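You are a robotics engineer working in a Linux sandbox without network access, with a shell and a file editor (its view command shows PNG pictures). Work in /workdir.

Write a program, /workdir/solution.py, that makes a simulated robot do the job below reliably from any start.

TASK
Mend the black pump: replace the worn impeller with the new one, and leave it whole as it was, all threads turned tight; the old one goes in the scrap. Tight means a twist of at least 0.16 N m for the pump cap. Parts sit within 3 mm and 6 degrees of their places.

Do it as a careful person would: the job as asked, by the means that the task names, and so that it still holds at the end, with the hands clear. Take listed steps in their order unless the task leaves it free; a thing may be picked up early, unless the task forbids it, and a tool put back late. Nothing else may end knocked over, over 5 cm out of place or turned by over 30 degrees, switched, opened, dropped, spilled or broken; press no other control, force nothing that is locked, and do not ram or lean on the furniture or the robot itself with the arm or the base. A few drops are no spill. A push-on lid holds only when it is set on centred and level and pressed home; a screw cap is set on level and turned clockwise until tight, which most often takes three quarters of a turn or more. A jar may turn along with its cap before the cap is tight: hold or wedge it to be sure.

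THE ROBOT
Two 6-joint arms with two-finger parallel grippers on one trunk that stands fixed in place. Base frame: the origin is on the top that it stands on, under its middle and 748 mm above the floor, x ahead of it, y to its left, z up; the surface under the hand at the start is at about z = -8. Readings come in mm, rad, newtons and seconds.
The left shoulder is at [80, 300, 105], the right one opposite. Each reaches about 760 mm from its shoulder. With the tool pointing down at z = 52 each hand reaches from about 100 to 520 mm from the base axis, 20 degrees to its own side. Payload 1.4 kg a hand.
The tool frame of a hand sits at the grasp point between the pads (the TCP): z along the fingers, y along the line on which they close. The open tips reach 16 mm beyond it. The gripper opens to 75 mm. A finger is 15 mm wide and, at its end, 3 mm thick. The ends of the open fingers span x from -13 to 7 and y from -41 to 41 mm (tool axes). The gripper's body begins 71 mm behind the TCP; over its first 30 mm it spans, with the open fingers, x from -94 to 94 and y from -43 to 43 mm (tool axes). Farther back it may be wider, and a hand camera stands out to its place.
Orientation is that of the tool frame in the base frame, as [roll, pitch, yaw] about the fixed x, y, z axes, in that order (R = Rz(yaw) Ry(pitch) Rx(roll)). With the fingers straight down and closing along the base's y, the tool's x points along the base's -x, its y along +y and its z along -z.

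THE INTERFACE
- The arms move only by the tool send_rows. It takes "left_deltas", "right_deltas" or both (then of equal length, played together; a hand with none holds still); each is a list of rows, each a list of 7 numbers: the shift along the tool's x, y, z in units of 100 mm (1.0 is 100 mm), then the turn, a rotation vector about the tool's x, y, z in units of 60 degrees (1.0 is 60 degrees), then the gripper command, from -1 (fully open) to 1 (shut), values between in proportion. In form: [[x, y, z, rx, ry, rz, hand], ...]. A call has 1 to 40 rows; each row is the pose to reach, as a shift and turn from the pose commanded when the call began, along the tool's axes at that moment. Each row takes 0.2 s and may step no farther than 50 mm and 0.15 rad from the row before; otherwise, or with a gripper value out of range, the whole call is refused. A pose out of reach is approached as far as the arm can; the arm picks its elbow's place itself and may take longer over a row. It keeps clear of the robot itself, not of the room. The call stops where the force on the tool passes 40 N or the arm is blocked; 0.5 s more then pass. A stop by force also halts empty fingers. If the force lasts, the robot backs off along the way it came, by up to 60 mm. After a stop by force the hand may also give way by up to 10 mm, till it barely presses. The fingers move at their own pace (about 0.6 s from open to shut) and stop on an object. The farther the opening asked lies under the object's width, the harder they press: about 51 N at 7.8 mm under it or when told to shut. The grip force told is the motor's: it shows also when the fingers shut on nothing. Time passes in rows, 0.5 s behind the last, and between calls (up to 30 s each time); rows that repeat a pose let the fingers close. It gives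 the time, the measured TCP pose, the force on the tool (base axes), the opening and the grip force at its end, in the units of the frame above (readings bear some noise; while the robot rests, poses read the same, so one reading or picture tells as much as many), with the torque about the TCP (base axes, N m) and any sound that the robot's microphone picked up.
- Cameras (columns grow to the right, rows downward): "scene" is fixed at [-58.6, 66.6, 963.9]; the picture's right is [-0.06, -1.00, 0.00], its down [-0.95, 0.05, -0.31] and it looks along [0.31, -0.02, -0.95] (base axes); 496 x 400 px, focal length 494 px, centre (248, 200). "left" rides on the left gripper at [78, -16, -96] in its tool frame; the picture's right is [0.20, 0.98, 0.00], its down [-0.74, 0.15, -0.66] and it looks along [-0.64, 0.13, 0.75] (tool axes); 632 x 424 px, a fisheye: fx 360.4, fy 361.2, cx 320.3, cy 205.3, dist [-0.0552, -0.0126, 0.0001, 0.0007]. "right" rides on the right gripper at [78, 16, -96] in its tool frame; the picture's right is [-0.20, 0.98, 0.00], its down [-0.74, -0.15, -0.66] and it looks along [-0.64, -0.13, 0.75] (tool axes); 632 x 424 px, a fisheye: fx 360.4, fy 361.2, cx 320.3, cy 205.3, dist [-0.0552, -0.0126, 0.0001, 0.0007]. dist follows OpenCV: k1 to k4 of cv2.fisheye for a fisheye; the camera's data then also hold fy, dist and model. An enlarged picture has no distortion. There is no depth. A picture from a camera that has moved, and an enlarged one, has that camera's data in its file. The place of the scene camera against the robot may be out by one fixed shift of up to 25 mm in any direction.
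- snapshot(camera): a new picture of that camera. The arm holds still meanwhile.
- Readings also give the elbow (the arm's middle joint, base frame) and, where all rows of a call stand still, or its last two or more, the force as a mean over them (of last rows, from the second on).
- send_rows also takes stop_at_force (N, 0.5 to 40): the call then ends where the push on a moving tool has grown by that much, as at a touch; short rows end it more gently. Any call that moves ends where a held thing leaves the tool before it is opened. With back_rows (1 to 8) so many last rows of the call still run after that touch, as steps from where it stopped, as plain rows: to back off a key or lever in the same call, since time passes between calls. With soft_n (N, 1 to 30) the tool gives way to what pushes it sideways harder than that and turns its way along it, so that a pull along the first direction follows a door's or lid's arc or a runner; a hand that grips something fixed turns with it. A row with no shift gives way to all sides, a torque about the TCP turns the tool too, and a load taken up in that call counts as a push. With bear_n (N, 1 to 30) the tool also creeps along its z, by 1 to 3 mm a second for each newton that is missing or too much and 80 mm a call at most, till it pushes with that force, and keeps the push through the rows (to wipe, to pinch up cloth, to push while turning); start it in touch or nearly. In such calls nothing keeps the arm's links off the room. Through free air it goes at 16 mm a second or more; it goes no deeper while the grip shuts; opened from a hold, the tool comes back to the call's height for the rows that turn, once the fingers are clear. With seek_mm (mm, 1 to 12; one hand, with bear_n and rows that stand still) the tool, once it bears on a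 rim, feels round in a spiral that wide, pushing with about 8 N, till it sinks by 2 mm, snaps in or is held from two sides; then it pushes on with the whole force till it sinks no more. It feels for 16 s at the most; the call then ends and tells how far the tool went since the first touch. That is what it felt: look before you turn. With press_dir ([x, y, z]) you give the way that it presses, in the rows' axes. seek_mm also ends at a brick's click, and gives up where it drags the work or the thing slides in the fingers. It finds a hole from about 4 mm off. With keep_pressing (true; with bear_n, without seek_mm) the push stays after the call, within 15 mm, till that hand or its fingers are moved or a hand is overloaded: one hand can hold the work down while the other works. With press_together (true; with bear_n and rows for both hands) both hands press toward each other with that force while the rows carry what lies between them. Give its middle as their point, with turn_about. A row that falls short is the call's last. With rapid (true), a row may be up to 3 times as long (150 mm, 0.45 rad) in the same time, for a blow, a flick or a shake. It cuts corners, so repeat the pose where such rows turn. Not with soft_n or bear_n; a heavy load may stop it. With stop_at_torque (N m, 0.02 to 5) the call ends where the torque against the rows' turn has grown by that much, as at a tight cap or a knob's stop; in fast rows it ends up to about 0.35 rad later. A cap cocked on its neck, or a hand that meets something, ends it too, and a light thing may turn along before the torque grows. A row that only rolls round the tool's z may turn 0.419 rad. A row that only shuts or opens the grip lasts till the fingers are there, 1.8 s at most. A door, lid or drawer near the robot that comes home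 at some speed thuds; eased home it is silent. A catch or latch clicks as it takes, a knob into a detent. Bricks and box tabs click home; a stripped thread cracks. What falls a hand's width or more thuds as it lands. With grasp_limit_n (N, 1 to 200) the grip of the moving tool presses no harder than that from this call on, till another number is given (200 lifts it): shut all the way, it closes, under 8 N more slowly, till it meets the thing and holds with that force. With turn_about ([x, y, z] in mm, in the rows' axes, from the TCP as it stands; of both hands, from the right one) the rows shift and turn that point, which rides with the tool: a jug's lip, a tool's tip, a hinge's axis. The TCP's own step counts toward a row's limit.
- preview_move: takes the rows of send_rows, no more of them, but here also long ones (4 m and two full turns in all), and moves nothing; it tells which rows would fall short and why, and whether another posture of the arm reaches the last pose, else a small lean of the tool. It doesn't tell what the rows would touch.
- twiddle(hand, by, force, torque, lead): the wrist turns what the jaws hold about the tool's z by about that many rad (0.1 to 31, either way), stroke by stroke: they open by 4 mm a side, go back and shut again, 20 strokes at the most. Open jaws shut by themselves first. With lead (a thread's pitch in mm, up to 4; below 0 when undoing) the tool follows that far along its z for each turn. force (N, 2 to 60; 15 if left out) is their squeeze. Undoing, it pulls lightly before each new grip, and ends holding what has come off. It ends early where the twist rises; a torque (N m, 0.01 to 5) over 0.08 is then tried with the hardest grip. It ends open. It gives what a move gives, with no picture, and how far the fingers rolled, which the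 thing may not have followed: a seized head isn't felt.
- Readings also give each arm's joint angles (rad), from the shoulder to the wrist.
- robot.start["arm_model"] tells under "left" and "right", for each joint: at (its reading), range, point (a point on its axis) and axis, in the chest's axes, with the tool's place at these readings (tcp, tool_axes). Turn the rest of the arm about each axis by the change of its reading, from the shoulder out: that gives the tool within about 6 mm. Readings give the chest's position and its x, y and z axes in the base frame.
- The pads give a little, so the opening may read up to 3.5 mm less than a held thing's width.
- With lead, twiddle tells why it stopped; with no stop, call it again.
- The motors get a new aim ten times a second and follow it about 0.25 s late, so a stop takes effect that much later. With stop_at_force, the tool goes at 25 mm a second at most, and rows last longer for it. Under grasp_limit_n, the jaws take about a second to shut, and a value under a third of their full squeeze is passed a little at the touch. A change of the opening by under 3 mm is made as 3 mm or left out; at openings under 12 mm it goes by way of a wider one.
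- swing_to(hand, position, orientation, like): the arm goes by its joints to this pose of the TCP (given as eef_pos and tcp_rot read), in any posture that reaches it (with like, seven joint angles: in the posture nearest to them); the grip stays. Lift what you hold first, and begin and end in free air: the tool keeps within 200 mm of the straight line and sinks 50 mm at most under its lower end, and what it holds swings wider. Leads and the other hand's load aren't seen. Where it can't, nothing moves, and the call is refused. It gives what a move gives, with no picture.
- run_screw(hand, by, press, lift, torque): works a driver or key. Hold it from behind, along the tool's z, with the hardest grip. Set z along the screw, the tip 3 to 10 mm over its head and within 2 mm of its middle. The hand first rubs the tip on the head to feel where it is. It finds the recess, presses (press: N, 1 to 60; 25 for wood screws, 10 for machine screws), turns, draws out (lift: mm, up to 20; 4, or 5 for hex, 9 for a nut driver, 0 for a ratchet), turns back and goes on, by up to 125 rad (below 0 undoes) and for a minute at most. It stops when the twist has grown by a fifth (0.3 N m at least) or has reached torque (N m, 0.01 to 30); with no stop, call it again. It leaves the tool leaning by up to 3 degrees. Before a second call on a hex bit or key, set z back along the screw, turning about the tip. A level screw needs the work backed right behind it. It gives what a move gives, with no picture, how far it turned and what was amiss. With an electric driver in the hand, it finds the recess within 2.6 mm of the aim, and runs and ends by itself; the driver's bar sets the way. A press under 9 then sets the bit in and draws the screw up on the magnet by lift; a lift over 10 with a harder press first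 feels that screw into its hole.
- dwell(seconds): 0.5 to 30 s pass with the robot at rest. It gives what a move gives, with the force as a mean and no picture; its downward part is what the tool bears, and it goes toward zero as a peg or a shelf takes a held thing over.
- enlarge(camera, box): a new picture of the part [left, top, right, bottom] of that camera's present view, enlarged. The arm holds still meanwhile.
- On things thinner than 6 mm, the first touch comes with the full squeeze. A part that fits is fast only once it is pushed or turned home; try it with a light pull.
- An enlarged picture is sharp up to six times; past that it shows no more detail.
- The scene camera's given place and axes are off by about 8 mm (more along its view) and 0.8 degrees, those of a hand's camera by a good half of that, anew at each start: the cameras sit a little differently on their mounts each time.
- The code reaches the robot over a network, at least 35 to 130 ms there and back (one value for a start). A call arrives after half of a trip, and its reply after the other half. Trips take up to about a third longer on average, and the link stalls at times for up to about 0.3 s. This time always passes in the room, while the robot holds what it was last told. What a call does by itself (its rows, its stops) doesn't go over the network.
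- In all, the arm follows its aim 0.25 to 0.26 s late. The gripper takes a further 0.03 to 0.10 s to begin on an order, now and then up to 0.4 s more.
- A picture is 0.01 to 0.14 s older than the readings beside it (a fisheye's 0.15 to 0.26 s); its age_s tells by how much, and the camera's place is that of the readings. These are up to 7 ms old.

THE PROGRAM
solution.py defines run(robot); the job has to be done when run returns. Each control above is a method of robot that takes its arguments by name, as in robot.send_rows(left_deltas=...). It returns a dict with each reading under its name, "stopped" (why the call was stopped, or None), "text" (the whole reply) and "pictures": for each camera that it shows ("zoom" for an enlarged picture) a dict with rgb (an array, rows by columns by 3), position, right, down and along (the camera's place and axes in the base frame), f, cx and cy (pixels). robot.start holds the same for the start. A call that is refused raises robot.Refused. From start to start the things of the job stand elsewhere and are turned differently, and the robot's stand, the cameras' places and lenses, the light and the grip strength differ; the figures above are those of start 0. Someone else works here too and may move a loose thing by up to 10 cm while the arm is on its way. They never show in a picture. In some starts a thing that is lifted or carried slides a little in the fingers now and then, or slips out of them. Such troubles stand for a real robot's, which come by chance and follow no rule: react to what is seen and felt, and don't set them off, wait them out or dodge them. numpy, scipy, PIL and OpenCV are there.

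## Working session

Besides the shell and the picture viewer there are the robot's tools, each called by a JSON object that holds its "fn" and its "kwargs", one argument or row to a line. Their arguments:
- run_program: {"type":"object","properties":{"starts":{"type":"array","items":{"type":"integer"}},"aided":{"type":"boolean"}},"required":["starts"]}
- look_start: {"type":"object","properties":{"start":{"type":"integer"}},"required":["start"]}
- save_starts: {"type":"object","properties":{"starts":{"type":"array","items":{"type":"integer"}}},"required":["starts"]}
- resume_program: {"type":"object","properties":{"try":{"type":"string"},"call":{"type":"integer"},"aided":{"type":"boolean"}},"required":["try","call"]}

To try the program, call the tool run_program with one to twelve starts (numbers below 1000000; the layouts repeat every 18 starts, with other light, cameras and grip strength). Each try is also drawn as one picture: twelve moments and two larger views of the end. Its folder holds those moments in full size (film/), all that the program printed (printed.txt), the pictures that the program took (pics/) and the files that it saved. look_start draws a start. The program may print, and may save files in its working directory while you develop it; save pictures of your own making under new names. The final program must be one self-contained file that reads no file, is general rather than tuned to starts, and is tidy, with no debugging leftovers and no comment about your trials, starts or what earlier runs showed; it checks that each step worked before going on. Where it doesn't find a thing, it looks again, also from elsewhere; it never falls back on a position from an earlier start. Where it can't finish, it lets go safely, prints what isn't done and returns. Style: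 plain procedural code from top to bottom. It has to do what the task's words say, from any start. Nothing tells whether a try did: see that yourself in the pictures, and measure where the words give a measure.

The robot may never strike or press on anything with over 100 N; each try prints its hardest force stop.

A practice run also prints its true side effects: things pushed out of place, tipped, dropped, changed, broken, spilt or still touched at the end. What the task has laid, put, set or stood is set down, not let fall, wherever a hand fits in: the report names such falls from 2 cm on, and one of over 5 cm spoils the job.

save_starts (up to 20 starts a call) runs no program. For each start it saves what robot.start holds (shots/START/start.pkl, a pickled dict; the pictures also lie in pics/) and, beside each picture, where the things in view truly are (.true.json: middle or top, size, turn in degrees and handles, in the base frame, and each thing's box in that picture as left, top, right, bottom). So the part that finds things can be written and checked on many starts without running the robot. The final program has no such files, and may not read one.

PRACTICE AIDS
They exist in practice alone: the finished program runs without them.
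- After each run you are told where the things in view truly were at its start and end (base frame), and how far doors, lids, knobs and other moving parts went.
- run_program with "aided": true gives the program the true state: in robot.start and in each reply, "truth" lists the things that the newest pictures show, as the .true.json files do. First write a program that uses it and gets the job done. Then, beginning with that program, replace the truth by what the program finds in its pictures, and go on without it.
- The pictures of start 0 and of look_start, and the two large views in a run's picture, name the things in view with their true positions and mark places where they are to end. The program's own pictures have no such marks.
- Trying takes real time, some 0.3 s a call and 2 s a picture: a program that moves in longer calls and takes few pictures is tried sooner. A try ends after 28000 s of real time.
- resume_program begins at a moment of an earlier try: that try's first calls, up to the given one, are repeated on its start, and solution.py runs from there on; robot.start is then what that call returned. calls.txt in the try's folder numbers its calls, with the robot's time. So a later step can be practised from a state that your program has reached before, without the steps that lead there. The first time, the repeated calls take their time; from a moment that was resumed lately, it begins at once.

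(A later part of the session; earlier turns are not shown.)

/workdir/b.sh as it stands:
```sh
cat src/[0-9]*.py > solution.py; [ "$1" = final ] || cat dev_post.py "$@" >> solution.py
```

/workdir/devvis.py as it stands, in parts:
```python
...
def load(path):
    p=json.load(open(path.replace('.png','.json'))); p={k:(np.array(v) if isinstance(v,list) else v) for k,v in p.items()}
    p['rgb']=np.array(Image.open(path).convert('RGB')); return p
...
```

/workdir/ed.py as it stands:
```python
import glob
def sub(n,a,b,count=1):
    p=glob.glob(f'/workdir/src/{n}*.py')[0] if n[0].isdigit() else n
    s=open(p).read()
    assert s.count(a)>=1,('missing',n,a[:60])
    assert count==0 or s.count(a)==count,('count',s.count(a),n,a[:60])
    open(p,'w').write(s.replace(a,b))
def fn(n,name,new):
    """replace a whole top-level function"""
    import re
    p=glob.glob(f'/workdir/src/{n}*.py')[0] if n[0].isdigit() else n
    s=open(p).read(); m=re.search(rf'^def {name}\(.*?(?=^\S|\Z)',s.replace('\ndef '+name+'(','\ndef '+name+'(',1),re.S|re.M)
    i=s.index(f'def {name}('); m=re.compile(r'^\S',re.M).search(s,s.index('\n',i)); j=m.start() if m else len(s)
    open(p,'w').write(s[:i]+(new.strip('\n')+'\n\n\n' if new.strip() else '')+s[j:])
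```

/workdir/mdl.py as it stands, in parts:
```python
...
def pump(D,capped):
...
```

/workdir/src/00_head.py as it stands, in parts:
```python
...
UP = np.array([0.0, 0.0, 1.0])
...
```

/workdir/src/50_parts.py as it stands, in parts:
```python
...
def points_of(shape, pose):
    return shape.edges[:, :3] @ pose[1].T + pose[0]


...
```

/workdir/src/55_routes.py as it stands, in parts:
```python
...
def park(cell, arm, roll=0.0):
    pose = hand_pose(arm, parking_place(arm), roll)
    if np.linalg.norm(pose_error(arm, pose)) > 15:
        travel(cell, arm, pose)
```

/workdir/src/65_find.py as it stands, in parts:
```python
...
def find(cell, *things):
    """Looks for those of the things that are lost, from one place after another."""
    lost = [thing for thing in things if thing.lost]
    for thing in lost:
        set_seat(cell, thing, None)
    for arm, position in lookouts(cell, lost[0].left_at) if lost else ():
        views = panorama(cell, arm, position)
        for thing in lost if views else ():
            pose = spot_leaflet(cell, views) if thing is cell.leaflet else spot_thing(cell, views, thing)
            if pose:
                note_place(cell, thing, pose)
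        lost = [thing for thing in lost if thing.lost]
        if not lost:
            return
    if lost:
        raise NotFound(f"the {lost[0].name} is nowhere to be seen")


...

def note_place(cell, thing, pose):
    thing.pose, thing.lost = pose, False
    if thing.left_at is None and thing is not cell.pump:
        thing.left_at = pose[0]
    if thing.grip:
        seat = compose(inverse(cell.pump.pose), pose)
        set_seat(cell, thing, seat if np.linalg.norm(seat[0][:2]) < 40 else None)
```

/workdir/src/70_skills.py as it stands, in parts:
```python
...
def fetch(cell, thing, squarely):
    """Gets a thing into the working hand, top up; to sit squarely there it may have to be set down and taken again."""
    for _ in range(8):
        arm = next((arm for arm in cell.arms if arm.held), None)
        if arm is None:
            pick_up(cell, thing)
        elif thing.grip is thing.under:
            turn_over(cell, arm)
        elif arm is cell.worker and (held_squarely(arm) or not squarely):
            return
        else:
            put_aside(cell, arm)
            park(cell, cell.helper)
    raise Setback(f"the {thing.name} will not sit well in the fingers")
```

{"fn": "run_program", "kwargs": {
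  "starts": [131],
  "aided": true
}}

```text
start 131: the program ran to its end; ended at 384 s after 339 calls; force stops 0; side effects: none; picture: runs/067_start131/film.png
truly, at the start (base frame, mm): new impeller middle [494.0, -201.0, 5.0], turned -81.0 degrees; pump cap middle [351.0, -176.0, 86.0], turned -46.0 degrees; scrap tray top [125.0, -84.0, -3.0], turned -29.0 degrees; leaflet middle [579.0, -8.0, 125.0], turned -50.0 degrees; scrap middle [125.0, -84.0, 5.0], turned -29.0 degrees
truly, at the end (base frame, mm): new impeller middle [494.0, -201.0, 5.0], turned -81.0 degrees; pump cap middle [351.0, -176.0, 88.0], turned 99.0 degrees; scrap tray top [125.0, -84.0, -3.0], turned -29.0 degrees; scrap middle [125.0, -84.0, 5.0], turned -29.0 degrees
330#297 OOR row 9 (row 9: the arm would meet the other arm; short by 1.0 mm and 0.157 rad) r | Setback: no clear way for the right arm | Setback: no clear way for the right arm | Setback: no clear way for the right arm | Setback: no clear way for the right arm | Setback: no clear way for the right arm | Setback: no clear way for the right arm | Setback: no clear way for the right arm | Setback: no clear way for the r [388s cpu 91, 0 pecks, 58 pics]
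```

```bash
cd /workdir && grep -v "preview\| at \|off?" runs/067_start131/dev.txt | cut -c1-90 | head -64
```

```text
7#8 fingers 0.76
15#16 fingers 0.84
40#53 panorama left [209.9 296.9 165. ] 7 to pic 10
66#58  confirm pump [ 323.7 -185.3   -7.9] t5 0.63 pic 11
66#58 found pump [ 323.7 -185.3   -7.9] y-48t5 T[351, -176, 86]y-46t0
86#73 pump right [ 341.9 -182.3   -4.9] [ 0.  -0.6  0.3  2.4  2.2  2.5]
112#109 panorama right [ 209.9 -297.2  165. ] 7 to pic 21
112#109 found leaflet [572.6 -25.1  -6.4] y-51t0 T[579, -8, 125]y-50t0
118#113  confirm scra [121.7 -89.1  -8. ] t1 0.81 pic 22
118#113 found scrap tray [121.7 -89.1  -8. ] y150t1 T[125, -84, 5]y-29t0
175#168 panorama left [209.9 296.9 165. ] 7 to pic 33
232#223 panorama right [ 314.2 -193.9  155.1] 7 to pic 44
294#280 panorama left [261.7 -45.1 155.1] 7 to pic 55
310#285  confirm new  [ 488.7 -186.1  -34.7] t4 0.66 pic 56
310#285 found new impeller [ 488.7 -186.1  -34.7] y37t4 T[494, -201, 5]y-81t0
330#297 OOR row 9 (row 9: the arm would meet the other arm; short by 1.0 mm and 0.157 rad)
335#301 let go cap [ 341.5 -181.5   67.6] T[351, -176, 88]y99t0
Setback: no clear way for the right arm
336#302 BACK OFF pic 57
Setback: no clear way for the right arm
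340#306 BACK OFF pic 57
Setback: no clear way for the right arm
342#309 BACK OFF pic 57
Setback: no clear way for the right arm
345#312 BACK OFF pic 57
Setback: no clear way for the right arm
348#315 BACK OFF pic 57
Setback: no clear way for the right arm
351#318 BACK OFF pic 57
Setback: no clear way for the right arm
354#321 BACK OFF pic 57
Setback: no clear way for the right arm
357#324 BACK OFF pic 57
Setback: no clear way for the right arm
360#327 BACK OFF pic 57
Setback: no clear way for the right arm
363#330 BACK OFF pic 57
Not done: take the cap off; take the strainer out; put the worn impeller in the scrap; fit
```

```bash
cd /workdir && python3 - <<'EOF'
exec(open('/workdir/ed.py').read())
sub('65','''        lost = [thing for thing in lost if thing.lost]
        if not lost:
            return
''','''        park(cell, cell.helper)
        lost = [thing for thing in lost if thing.lost]
        if not lost:
            return
''')
sub('65','''def note_place(cell, thing, pose):
    thing.pose, thing.lost = pose, False
''','''def note_place(cell, thing, pose):
    """Heights seen from afar are rough, so what lies apart from the pump is taken to rest on the table."""
    if thing.grip or thing is cell.tray:
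        sunk = cell.table - points_of(thing.shape, pose)[:, 2].min()
        if sunk > 0 or np.linalg.norm((pose[0] - cell.pump.pose[0])[:2]) > 120:
            pose = pose[0] + sunk * UP, pose[1]
    thing.pose, thing.lost = pose, False
''')
EOF
sh b.sh
```

```text
(no output)
```

{"fn": "run_program", "kwargs": {
  "starts": [131],
  "aided": true
}}

```text
start 131: the program ran to its end; ended at 937 s after 833 calls; force stops 0; side effects: none; picture: runs/068_start131/film.png
truly, at the start (base frame, mm): new impeller middle [494.0, -201.0, 5.0], turned -81.0 degrees; pump cap middle [351.0, -176.0, 86.0], turned -46.0 degrees; scrap tray top [125.0, -84.0, -3.0], turned -29.0 degrees; leaflet middle [579.0, -8.0, 125.0], turned -50.0 degrees; scrap middle [125.0, -84.0, 5.0], turned -29.0 degrees
truly, at the end (base frame, mm): new impeller middle [351.0, -176.0, 50.0], turned -166.0 degrees; pump cap middle [351.0, -176.0, 86.0], turned -47.0 degrees; worn impeller middle [126.0, -81.0, 9.0], turned 2.0 degrees; scrap tray top [125.0, -83.0, -3.0], turned -29.0 degrees; scrap middle [125.0, -83.0, 5.0], turned -29.0 degrees
The pump is mended. [796s cpu 127, 3 pecks, 106 pics]
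```

```bash
cd /workdir && grep -v "preview\| at \|off?\|BACK" runs/068_start131/dev.txt | cut -c1-90 | sed -n '11,70p'
```

```text
190#170 panorama left [209.9 296.9 165. ] 7 to pic 33
247#226 panorama right [ 314.9 -193.7  154.4] 7 to pic 44
312#283 panorama left [262.2 -44.9 154.4] 7 to pic 55
328#288  confirm new  [ 488.1 -185.8  -34.9] t4 0.65 pic 56
328#288 found new impeller [ 488.1 -185.8  -34.9] y37t4 T[494, -201, 5]y-81t0
365#308 let go cap [ 340.6 -179.4   67.8] T[351, -176, 88]y119t0
394#326 let go cap [ 341.2 -180.2   69.1] T[351, -176, 89]y-63t0
425#346 let go cap [ 342.  -181.6   70.2] T[351, -176, 91]y120t0
453#362 let go cap [ 340.7 -178.4   71.9] T[351, -176, 92]y-63t0
478#378 hold cap [-1.6 -0.4  1.1][-0.5 -0.1 -0.7] T[352, -177, 124]y120t1
496#389 let go cap [ 281.5 -364.4   -4.9] T[291, -361, 14]y-13t0
496#390 take right strainer T[351, -176, 74]y-46t0
518#413 hold stra [ 0.5  0.3 -1. ][-0.5  0.1  0. ] T[351, -177, 105]y-46t0
533#424 let go strainer [264.8  10.5  -2.5] T[271, 14, 3]y-13t0
533#425 take right worn impeller T[351, -176, 50]y-46t0
557#449 hold worn [0.2 0.5 1. ][ 0.1 -0.4 -0.1] T[351, -176, 103]y-46t0
575#463 let go worn impeller [119.1 -84.   -0. ] T[126, -81, 9]y2t0
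578#468 take right new impeller T[494, -201, 5]y-81t0
605#491 hold new  [ 0.1  0.1 -1. ][ 0.6 -0.1  0.2] T[494, -202, 32]y-81t0
612#497 hold new  [-0.3  0.1  0.1][0.6 0.9 0. ] T[351, -178, 104]y-166t0
646#532  press 9 [ 0.2  0.7 49.2] 9.8 T[352, -176, 56]y-166t1
654#543  press 22 [-1.3  1.7 41.7] 23.0 T[351, -176, 50]y-166t0
658#546 let go new impeller [ 342.5 -180.5   38.6] T[351, -176, 50]y-166t0
659#548 seated [-0.3  0.3 45.5][-0.5 -0.6  0.5] 0.78 T[351, -176, 50]y-166t0
659#549 take right strainer T[271, 14, 3]y-13t0
683#570 hold stra [ 0.6  0.5 -0.4][-0.1  0.   0. ] T[271, 13, 33]y-13t0
690#576 hold stra [-0.3  0.   0.1][-0.3 -0.3  0. ] T[353, -178, 105]y-46t0
710#599  press 9 [-0.4  1.3 68.5] 11.6 T[351, -176, 74]y-47t0
711#600  press 12 [-0.3  1.3 68.4] 13.2 T[351, -176, 74]y-47t0
714#603 let go strainer [ 342.2 -180.4   65.1] T[351, -176, 74]y-47t0
715#605 seated [ 0.3  0.4 69.5][ 0.1 -0.1 -0.1] 0.69 T[351, -176, 74]y-47t0
715#606 take right cap T[291, -361, 14]y-13t0
737#627 hold cap [ 0.8 -0.1 -0.1][-0.1 -0.1 -0.1] T[291, -362, 43]y-13t0
744#633 hold cap [ 0.1  0.1 -0.6][ 0.3  0.  -0.2] T[350, -174, 120]y-47t2
755#645  press 9 [ 0.8  0.4 75.2] 9.4 T[351, -176, 92]y-46t0
762#653 let go cap [ 343.5 -182.6   70.8] T[351, -176, 92]y-69t0
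806#698 let go cap [ 343.5 -183.6   70.7] T[351, -176, 91]y106t0
848#742 let go cap [ 343.7 -184.1   69.2] T[351, -176, 89]y-72t0
890#787 let go cap [ 343.6 -183.8   67.9] T[351, -176, 88]y109t0
927#825  tight 0.96 T[351, -176, 86]y-47t0
930#828 let go cap [ 344.5 -183.3   67.1] T[351, -176, 86]y-47t0
The pump is mended.
```

```bash
cd /workdir && cp -r src bak/src_069
```

```text
(no output)
```

{"fn": "save_starts", "kwargs": {
  "starts": [518,519,520,521,522,523,524,525,526,527,528,529,530,531,532,533,534,535,536,537]
}}

```text
shots/518: start.pkl, pics/000_scene.true.json, pics/000_right.true.json, pics/000_left.true.json
shots/519: start.pkl, pics/000_scene.true.json, pics/000_right.true.json, pics/000_left.true.json
shots/520: start.pkl, pics/000_scene.true.json, pics/000_right.true.json, pics/000_left.true.json
shots/521: start.pkl, pics/000_scene.true.json, pics/000_right.true.json, pics/000_left.true.json
shots/522: start.pkl, pics/000_scene.true.json, pics/000_right.true.json, pics/000_left.true.json
shots/523: start.pkl, pics/000_scene.true.json, pics/000_right.true.json, pics/000_left.true.json
shots/524: start.pkl, pics/000_scene.true.json, pics/000_right.true.json, pics/000_left.true.json
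shots/525: start.pkl, pics/000_scene.true.json, pics/000_right.true.json, pics/000_left.true.json
shots/526: start.pkl, pics/000_scene.true.json, pics/000_right.true.json, pics/000_left.true.json
shots/527: start.pkl, pics/000_scene.true.json, pics/000_right.true.json, pics/000_left.true.json
shots/528: start.pkl, pics/000_scene.true.json, pics/000_right.true.json, pics/000_left.true.json
shots/529: start.pkl, pics/000_scene.true.json, pics/000_right.true.json, pics/000_left.true.json
shots/530: start.pkl, pics/000_scene.true.json, pics/000_right.true.json, pics/000_left.true.json
shots/531: start.pkl, pics/000_scene.true.json, pics/000_right.true.json, pics/000_left.true.json
shots/532: start.pkl, pics/000_scene.true.json, pics/000_right.true.json, pics/000_left.true.json
shots/533: start.pkl, pics/000_scene.true.json, pics/000_right.true.json, pics/000_left.true.json
shots/534: start.pkl, pics/000_scene.true.json, pics/000_right.true.json, pics/000_left.true.json
shots/535: start.pkl, pics/000_scene.true.json, pics/000_right.true.json, pics/000_left.true.json
shots/536: start.pkl, pics/000_scene.true.json, pics/000_right.true.json, pics/000_left.true.json
shots/537: start.pkl, pics/000_scene.true.json, pics/000_right.true.json, pics/000_left.true.json
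```

{"fn": "save_starts", "kwargs": {
  "starts": [538,539,540,541,542,543,544,545,546,547,548,549,550,551,552,553,554,555,556,557]
}}

```text
shots/538: start.pkl, pics/000_scene.true.json, pics/000_right.true.json, pics/000_left.true.json
shots/539: start.pkl, pics/000_scene.true.json, pics/000_right.true.json, pics/000_left.true.json
shots/540: start.pkl, pics/000_scene.true.json, pics/000_right.true.json, pics/000_left.true.json
shots/541: start.pkl, pics/000_scene.true.json, pics/000_right.true.json, pics/000_left.true.json
shots/542: start.pkl, pics/000_scene.true.json, pics/000_right.true.json, pics/000_left.true.json
shots/543: start.pkl, pics/000_scene.true.json, pics/000_right.true.json, pics/000_left.true.json
shots/544: start.pkl, pics/000_scene.true.json, pics/000_right.true.json, pics/000_left.true.json
shots/545: start.pkl, pics/000_scene.true.json, pics/000_right.true.json, pics/000_left.true.json
shots/546: start.pkl, pics/000_scene.true.json, pics/000_right.true.json, pics/000_left.true.json
shots/547: start.pkl, pics/000_scene.true.json, pics/000_right.true.json, pics/000_left.true.json
shots/548: start.pkl, pics/000_scene.true.json, pics/000_right.true.json, pics/000_left.true.json
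shots/549: start.pkl, pics/000_scene.true.json, pics/000_right.true.json, pics/000_left.true.json
shots/550: start.pkl, pics/000_scene.true.json, pics/000_right.true.json, pics/000_left.true.json
shots/551: start.pkl, pics/000_scene.true.json, pics/000_right.true.json, pics/000_left.true.json
shots/552: start.pkl, pics/000_scene.true.json, pics/000_right.true.json, pics/000_left.true.json
shots/553: start.pkl, pics/000_scene.true.json, pics/000_right.true.json, pics/000_left.true.json
shots/554: start.pkl, pics/000_scene.true.json, pics/000_right.true.json, pics/000_left.true.json
shots/555: start.pkl, pics/000_scene.true.json, pics/000_right.true.json, pics/000_left.true.json
shots/556: start.pkl, pics/000_scene.true.json, pics/000_right.true.json, pics/000_left.true.json
shots/557: start.pkl, pics/000_scene.true.json, pics/000_right.true.json, pics/000_left.true.json
```

{"fn": "save_starts", "kwargs": {
  "starts": [558,559,560,561,562,563,564,565,566,567,568,569,570,571,572,573,574,575,576,577]
}}

```text
shots/558: start.pkl, pics/000_scene.true.json, pics/000_right.true.json, pics/000_left.true.json
shots/559: start.pkl, pics/000_scene.true.json, pics/000_right.true.json, pics/000_left.true.json
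shots/560: start.pkl, pics/000_scene.true.json, pics/000_right.true.json, pics/000_left.true.json
shots/561: start.pkl, pics/000_scene.true.json, pics/000_right.true.json, pics/000_left.true.json
shots/562: start.pkl, pics/000_scene.true.json, pics/000_right.true.json, pics/000_left.true.json
shots/563: start.pkl, pics/000_scene.true.json, pics/000_right.true.json, pics/000_left.true.json
shots/564: start.pkl, pics/000_scene.true.json, pics/000_right.true.json, pics/000_left.true.json
shots/565: start.pkl, pics/000_scene.true.json, pics/000_right.true.json, pics/000_left.true.json
shots/566: start.pkl, pics/000_scene.true.json, pics/000_right.true.json, pics/000_left.true.json
shots/567: start.pkl, pics/000_scene.true.json, pics/000_right.true.json, pics/000_left.true.json
shots/568: start.pkl, pics/000_scene.true.json, pics/000_right.true.json, pics/000_left.true.json
shots/569: start.pkl, pics/000_scene.true.json, pics/000_right.true.json, pics/000_left.true.json
shots/570: start.pkl, pics/000_scene.true.json, pics/000_right.true.json, pics/000_left.true.json
shots/571: start.pkl, pics/000_scene.true.json, pics/000_right.true.json, pics/000_left.true.json
shots/572: start.pkl, pics/000_scene.true.json, pics/000_right.true.json, pics/000_left.true.json
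shots/573: start.pkl, pics/000_scene.true.json, pics/000_right.true.json, pics/000_left.true.json
shots/574: start.pkl, pics/000_scene.true.json, pics/000_right.true.json, pics/000_left.true.json
shots/575: start.pkl, pics/000_scene.true.json, pics/000_right.true.json, pics/000_left.true.json
shots/576: start.pkl, pics/000_scene.true.json, pics/000_right.true.json, pics/000_left.true.json
shots/577: start.pkl, pics/000_scene.true.json, pics/000_right.true.json, pics/000_left.true.json
```

{"fn": "save_starts", "kwargs": {
  "starts": [578,579,580,581,582,583,584,585,586,587,588,589,590,591,592,593,594,595,596,597]
}}

```text
shots/578: start.pkl, pics/000_scene.true.json, pics/000_right.true.json, pics/000_left.true.json
shots/579: start.pkl, pics/000_scene.true.json, pics/000_right.true.json, pics/000_left.true.json
shots/580: start.pkl, pics/000_scene.true.json, pics/000_right.true.json, pics/000_left.true.json
shots/581: start.pkl, pics/000_scene.true.json, pics/000_right.true.json, pics/000_left.true.json
shots/582: start.pkl, pics/000_scene.true.json, pics/000_right.true.json, pics/000_left.true.json
shots/583: start.pkl, pics/000_scene.true.json, pics/000_right.true.json, pics/000_left.true.json
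shots/584: start.pkl, pics/000_scene.true.json, pics/000_right.true.json, pics/000_left.true.json
shots/585: start.pkl, pics/000_scene.true.json, pics/000_right.true.json, pics/000_left.true.json
shots/586: start.pkl, pics/000_scene.true.json, pics/000_right.true.json, pics/000_left.true.json
shots/587: start.pkl, pics/000_scene.true.json, pics/000_right.true.json, pics/000_left.true.json
shots/588: start.pkl, pics/000_scene.true.json, pics/000_right.true.json, pics/000_left.true.json
shots/589: start.pkl, pics/000_scene.true.json, pics/000_right.true.json, pics/000_left.true.json
shots/590: start.pkl, pics/000_scene.true.json, pics/000_right.true.json, pics/000_left.true.json
shots/591: start.pkl, pics/000_scene.true.json, pics/000_right.true.json, pics/000_left.true.json
shots/592: start.pkl, pics/000_scene.true.json, pics/000_right.true.json, pics/000_left.true.json
shots/593: start.pkl, pics/000_scene.true.json, pics/000_right.true.json, pics/000_left.true.json
shots/594: start.pkl, pics/000_scene.true.json, pics/000_right.true.json, pics/000_left.true.json
shots/595: start.pkl, pics/000_scene.true.json, pics/000_right.true.json, pics/000_left.true.json
shots/596: start.pkl, pics/000_scene.true.json, pics/000_right.true.json, pics/000_left.true.json
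shots/597: start.pkl, pics/000_scene.true.json, pics/000_right.true.json, pics/000_left.true.json
```

```bash
cd /workdir && cat > screen.py <<'EOF'
import glob,json,numpy as np,cv2,os
from PIL import Image
R={}
for d in glob.glob('shots/*'):
    s=int(os.path.basename(d)); y=None
    for f in glob.glob(d+'/pics/*.true.json'):
        for t in json.load(open(f))['things']:
            if t['name']=='pump cap': y=t['centre'][1]
    if y is None: continue
    im=np.array(Image.open(f"{d}/pics/000_{'left' if y>0 else 'right'}.png").convert('RGB')).astype('f4'); c=im[0:200,150:490]; g=c.mean(2)
    m=np.median(c.reshape(-1,3),0); t=np.log(g+22)
    sharp=np.percentile(np.abs(cv2.Sobel(t,-1,1,0)),99.5)/np.percentile(np.abs(cv2.Sobel(cv2.GaussianBlur(t,(0,0),1.5),-1,1,0)),99.5)
    R[s]=dict(burnt=(np.median(c,2)>240).mean(),dark=-np.percentile(g,80),noise=np.median(np.abs(t-cv2.medianBlur(t,3))),blur=-sharp,red=np.log((m[0]+4)/(m[1]+4)),blue=np.log(m[2]/m[0]),warm=np.log(m[0]/m[2]),green=np.log(m[1]/m[0]))
print(len(R))
for k in next(iter(R.values())): print(k,f'med {np.median([r[k] for r in R.values()]):.3f}',' '.join(f'{s}:{R[s][k]:.3f}' for s in sorted(R,key=lambda s:-R[s][k])[:5]))
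EOF
python3 screen.py
```

```text
116
burnt med 0.000 539:0.132 546:0.077 500:0.059 536:0.039 590:0.036
dark med -154.333 7:-96.667 586:-97.000 538:-116.667 515:-118.000 513:-118.333
noise med 0.003 586:0.009 548:0.008 515:0.007 513:0.007 555:0.007
blur med -1.553 11:-1.137 558:-1.181 594:-1.243 551:-1.285 569:-1.309
red med 0.186 8:0.851 514:0.849 10:0.744 9:0.739 550:0.738
blue med -0.450 506:-0.217 522:-0.225 5:-0.233 552:-0.235 16:-0.237
warm med 0.450 8:1.159 530:1.009 568:0.995 514:0.983 550:0.979
green med -0.190 537:0.039 16:0.020 570:-0.009 522:-0.024 7:-0.038
```

```bash
cd /workdir && cat b.sh && ls src bak && wc -l src/*.py
```

```text
cat src/[0-9]*.py > solution.py; [ "$1" = final ] || cat dev_post.py "$@" >> solution.py
bak:
final_058.py
final_065.py
src_042
src_048
src_055
src_056
src_057
src_061
src_064
src_065
src_069

src:
00_head.py
10_arm.py
20_camera.py
30_shapes.py
40_fit.py
45_fingers.py
50_parts.py
55_routes.py
60_hand.py
65_find.py
70_skills.py
80_job.py
   76 src/00_head.py
  236 src/10_arm.py
   79 src/20_camera.py
  108 src/30_shapes.py
  153 src/40_fit.py
   48 src/45_fingers.py
  160 src/50_parts.py
  118 src/55_routes.py
   54 src/60_hand.py
  275 src/65_find.py
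  251 src/70_skills.py
  332 src/80_job.py
 1890 total
```

```bash
cd /workdir && sh b.sh && python3 -c "import ast;ast.parse(open('solution.py').read())" && ls runs | tail -5 && df -h /workdir | tail -1
```

```text
065_start134
065_start135
066_start131
067_start131
068_start131
/dev/vda        252G  8.5G   73G  11% /
```

{"fn": "run_program", "kwargs": {
  "starts": [539,546,586,538,515,548,558,594,514,550,530,506],
  "aided": true
}}

```text
start 539: the program ran to its end; ended at 764 s after 681 calls; force stops 0; side effects: none; picture: runs/073_start539/film.png
truly, at the start (base frame, mm): new impeller middle [405.0, -123.0, 2.0], turned -130.0 degrees; pump cap middle [353.0, -236.0, 85.0], turned 93.0 degrees; scrap tray top [147.0, -111.0, -6.0], turned -21.0 degrees; leaflet middle [559.0, -36.0, 123.0], turned -39.0 degrees; scrap middle [147.0, -111.0, 3.0], turned -21.0 degrees
truly, at the end (base frame, mm): pump cap middle [353.0, -236.0, 84.0], turned -51.0 degrees; worn impeller middle [147.0, -110.0, 6.0], turned 15.0 degrees; scrap tray top [147.0, -111.0, -6.0], turned -21.0 degrees; scrap middle [147.0, -111.0, 3.0], turned -21.0 degrees; leaflet middle [559.0, -36.0, 123.0], turned -39.0 degrees
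The pump is mended. [986s cpu 97, 3 pecks, 75 pics]

start 546: the program ran to its end; ended at 882 s after 731 calls; force stops 0; side effects: none; picture: runs/073_start546/film.png
truly, at the start (base frame, mm): new impeller middle [349.0, -457.0, 11.0], turned 100.0 degrees; pump cap middle [246.0, -289.0, 93.0], turned -88.0 degrees; scrap tray top [121.0, -136.0, 3.0], turned -94.0 degrees; leaflet middle [525.0, -250.0, 132.0], turned -91.0 degrees; scrap middle [121.0, -136.0, 12.0], turned -94.0 degrees; enamel mug middle [574.0, 603.0, 39.0], turned -48.0 degrees
truly, at the end (base frame, mm): pump cap middle [246.0, -289.0, 93.0], turned 107.0 degrees; worn impeller middle [121.0, -137.0, 15.0], turned -28.0 degrees; scrap tray top [121.0, -136.0, 3.0], turned -94.0 degrees; scrap middle [121.0, -136.0, 12.0], turned -94.0 degrees; leaflet middle [525.0, -250.0, 132.0], turned -91.0 degrees
The pump is mended. [1061s cpu 118, 3 pecks, 83 pics]

start 586: the program ran to its end; ended at 791 s after 670 calls; force stops 0; side effects: none; picture: runs/073_start586/film.png
truly, at the start (base frame, mm): new impeller middle [226.0, -76.0, 11.0], turned 131.0 degrees; pump cap middle [282.0, 118.0, 93.0], turned 8.0 degrees; scrap tray top [439.0, 244.0, 3.0], turned -161.0 degrees; scrap middle [439.0, 244.0, 11.0], turned -161.0 degrees; leaflet middle [513.0, -60.0, 131.0], turned -148.0 degrees
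truly, at the end (base frame, mm): pump cap middle [282.0, 118.0, 92.0], turned -143.0 degrees; worn impeller middle [439.0, 245.0, 15.0], turned -100.0 degrees; scrap tray top [439.0, 244.0, 3.0], turned -161.0 degrees; scrap middle [439.0, 244.0, 11.0], turned -161.0 degrees; leaflet middle [513.0, -60.0, 131.0], turned -148.0 degrees
The pump is mended. [959s cpu 97, 4 pecks, 77 pics]

start 538: the program ran to its end; ended at 860 s after 757 calls; force stops 0; side effects: none; picture: runs/073_start538/film.png
truly, at the start (base frame, mm): new impeller middle [417.0, -55.0, 11.0], turned -175.0 degrees; pump cap middle [318.0, -154.0, 93.0], turned -83.0 degrees; scrap tray top [369.0, 121.0, 3.0], turned -95.0 degrees; scrap middle [369.0, 121.0, 12.0], turned -95.0 degrees; leaflet middle [601.0, -63.0, 132.0], turned -82.0 degrees
truly, at the end (base frame, mm): pump cap middle [318.0, -154.0, 93.0], turned 96.0 degrees; worn impeller middle [371.0, 118.0, 15.0], turned 44.0 degrees; scrap tray top [369.0, 121.0, 3.0], turned -95.0 degrees; scrap middle [369.0, 121.0, 12.0], turned -95.0 degrees
The pump is mended. [1027s cpu 105, 3 pecks, 87 pics]

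start 515: the program ran to its end; ended at 735 s after 660 calls; force stops 0; side effects: none; picture: runs/073_start515/film.png
truly, at the start (base frame, mm): new impeller middle [340.0, -76.0, 4.0], turned 152.0 degrees; pump cap middle [313.0, 73.0, 87.0], turned 123.0 degrees; scrap tray top [205.0, 211.0, -4.0], turned -101.0 degrees; scrap middle [205.0, 211.0, 5.0], turned -101.0 degrees; leaflet middle [587.0, -61.0, 125.0], turned -115.0 degrees
truly, at the end (base frame, mm): pump cap middle [313.0, 73.0, 86.0], turned -97.0 degrees; worn impeller middle [204.0, 212.0, 8.0], turned -87.0 degrees; scrap tray top [205.0, 211.0, -4.0], turned -101.0 degrees; scrap middle [205.0, 211.0, 5.0], turned -101.0 degrees; leaflet middle [587.0, -61.0, 125.0], turned -115.0 degrees
The pump is mended. [935s cpu 88, 3 pecks, 71 pics]

start 548: the program ran to its end; ended at 778 s after 649 calls; force stops 0; side effects: none; picture: runs/073_start548/film.png
truly, at the start (base frame, mm): new impeller middle [242.0, -56.0, 8.0], turned 75.0 degrees; pump cap middle [281.0, 121.0, 89.0], turned -130.0 degrees; scrap tray top [441.0, 334.0, 0.0], turned -156.0 degrees; scrap middle [441.0, 334.0, 8.0], turned -156.0 degrees; leaflet middle [529.0, -59.0, 128.0], turned -120.0 degrees
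truly, at the end (base frame, mm): pump cap middle [281.0, 121.0, 89.0], turned 50.0 degrees; worn impeller middle [442.0, 335.0, 12.0], turned -87.0 degrees; scrap tray top [441.0, 334.0, 0.0], turned -156.0 degrees; scrap middle [441.0, 334.0, 8.0], turned -156.0 degrees; leaflet middle [529.0, -59.0, 128.0], turned -120.0 degrees
The pump is mended. [958s cpu 94, 3 pecks, 72 pics]

start 558: the program ran to its end; ended at 803 s after 676 calls; force stops 0; side effects: none; picture: runs/073_start558/film.png
truly, at the start (base frame, mm): new impeller middle [253.0, -163.0, 4.0], turned 133.0 degrees; pump cap middle [287.0, 86.0, 86.0], turned -56.0 degrees; scrap tray top [191.0, 251.0, -4.0], turned -117.0 degrees; scrap middle [191.0, 251.0, 5.0], turned -117.0 degrees; leaflet middle [571.0, 74.0, 125.0], turned -102.0 degrees
truly, at the end (base frame, mm): pump cap middle [287.0, 86.0, 86.0], turned -96.0 degrees; worn impeller middle [194.0, 256.0, 8.0], turned -58.0 degrees; scrap tray top [191.0, 251.0, -4.0], turned -117.0 degrees; scrap middle [191.0, 251.0, 5.0], turned -117.0 degrees; leaflet middle [571.0, 74.0, 125.0], turned -102.0 degrees
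403#294 OOR row 3 (row 3: the arm would meet the robot's body; short by 4.0 mm and 0.0 rad)  | 404#295 OOR row 1 (row 1: the arm would meet the robot's body; short by 7.0 mm and 0.017 rad | The pump is mended. [939s cpu 91, 3 pecks, 75 pics]

start 594: the program ran to its end; ended at 766 s after 669 calls; force stops 0; side effects: none; picture: runs/073_start594/film.png
truly, at the start (base frame, mm): new impeller middle [253.0, -163.0, 4.0], turned 133.0 degrees; pump cap middle [287.0, 86.0, 86.0], turned -56.0 degrees; scrap tray top [191.0, 251.0, -4.0], turned -117.0 degrees; scrap middle [191.0, 251.0, 5.0], turned -117.0 degrees; leaflet middle [571.0, 74.0, 125.0], turned -102.0 degrees
truly, at the end (base frame, mm): pump cap middle [287.0, 86.0, 86.0], turned -95.0 degrees; worn impeller middle [192.0, 253.0, 8.0], turned -57.0 degrees; scrap tray top [191.0, 251.0, -4.0], turned -117.0 degrees; scrap middle [191.0, 251.0, 5.0], turned -117.0 degrees; leaflet middle [571.0, 74.0, 125.0], turned -102.0 degrees
394#298 OOR row 4 (row 4: the arm would meet the robot's body; short by 5.0 mm and 0.017 rad | The pump is mended. [929s cpu 91, 3 pecks, 74 pics]

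start 514: the program ran to its end; ended at 769 s after 663 calls; force stops 0; side effects: none; picture: runs/073_start514/film.png
truly, at the start (base frame, mm): new impeller middle [226.0, -76.0, 11.0], turned 131.0 degrees; pump cap middle [282.0, 118.0, 93.0], turned 8.0 degrees; scrap tray top [439.0, 244.0, 3.0], turned -161.0 degrees; scrap middle [439.0, 244.0, 11.0], turned -161.0 degrees; leaflet middle [513.0, -60.0, 131.0], turned -148.0 degrees
truly, at the end (base frame, mm): pump cap middle [282.0, 118.0, 92.0], turned -138.0 degrees; worn impeller middle [438.0, 245.0, 15.0], turned -100.0 degrees; scrap tray top [439.0, 244.0, 3.0], turned -161.0 degrees; scrap middle [439.0, 244.0, 11.0], turned -161.0 degrees; leaflet middle [513.0, -60.0, 131.0], turned -148.0 degrees
The pump is mended. [927s cpu 88, 3 pecks, 76 pics]

start 550: the program ran to its end; ended at 802 s after 726 calls; force stops 0; side effects: none; picture: runs/073_start550/film.png
truly, at the start (base frame, mm): new impeller middle [226.0, -76.0, 11.0], turned 131.0 degrees; pump cap middle [282.0, 118.0, 93.0], turned 8.0 degrees; scrap tray top [439.0, 244.0, 3.0], turned -161.0 degrees; scrap middle [439.0, 244.0, 11.0], turned -161.0 degrees; leaflet middle [513.0, -60.0, 131.0], turned -148.0 degrees
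truly, at the end (base frame, mm): new impeller middle [282.0, 118.0, 56.0], turned 164.0 degrees; coin strainer middle [283.0, 118.0, 80.0], turned -137.0 degrees; pump cap middle [282.0, 118.0, 92.0], turned -137.0 degrees; worn impeller middle [437.0, 245.0, 15.0], turned -101.0 degrees; scrap tray top [439.0, 244.0, 3.0], turned -161.0 degrees; scrap middle [439.0, 244.0, 11.0], turned -161.0 degrees; leaflet middle [513.0, -60.0, 131.0], turned -148.0 degrees
363#282 MOVED new impeller [226.0, -76.0, 11.0] [174.0, -83.0, 11.0] 0 | 364#283 MOVED new impeller [174.0, -83.0, 11.0] [136.0, -89.0, 11.0] 0 | Setback: the new impeller is not where it was | The pump is mended. [979s cpu 103, 3 pecks, 83 pics]

start 530: the program ran to its end; ended at 710 s after 636 calls; force stops 0; side effects: none; picture: runs/073_start530/film.png
truly, at the start (base frame, mm): new impeller middle [242.0, -56.0, 8.0], turned 75.0 degrees; pump cap middle [281.0, 121.0, 89.0], turned -130.0 degrees; scrap tray top [441.0, 334.0, 0.0], turned -156.0 degrees; scrap middle [441.0, 334.0, 8.0], turned -156.0 degrees; leaflet middle [529.0, -59.0, 128.0], turned -120.0 degrees
truly, at the end (base frame, mm): pump cap middle [281.0, 121.0, 89.0], turned 50.0 degrees; worn impeller middle [444.0, 334.0, 12.0], turned -87.0 degrees; scrap tray top [441.0, 334.0, 0.0], turned -156.0 degrees; scrap middle [441.0, 334.0, 8.0], turned -156.0 degrees; leaflet middle [529.0, -59.0, 128.0], turned -120.0 degrees
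The pump is mended. [909s cpu 88, 3 pecks, 70 pics]

start 506: the program ran to its end; ended at 705 s after 617 calls; force stops 0; side effects: none; picture: runs/073_start506/film.png
truly, at the start (base frame, mm): new impeller middle [234.0, -67.0, 12.0], turned 45.0 degrees; pump cap middle [298.0, -185.0, 95.0], turned 134.0 degrees; scrap tray top [112.0, -120.0, 4.0], turned -26.0 degrees; leaflet middle [583.0, -73.0, 133.0], turned -52.0 degrees; scrap middle [112.0, -120.0, 12.0], turned -26.0 degrees
truly, at the end (base frame, mm): pump cap middle [298.0, -185.0, 93.0], turned 135.0 degrees; worn impeller middle [113.0, -122.0, 16.0], turned 1.0 degrees; scrap tray top [112.0, -120.0, 4.0], turned -26.0 degrees; scrap middle [112.0, -120.0, 12.0], turned -26.0 degrees; leaflet middle [583.0, -73.0, 133.0], turned -52.0 degrees
The pump is mended. [921s cpu 90, 3 pecks, 68 pics]
```

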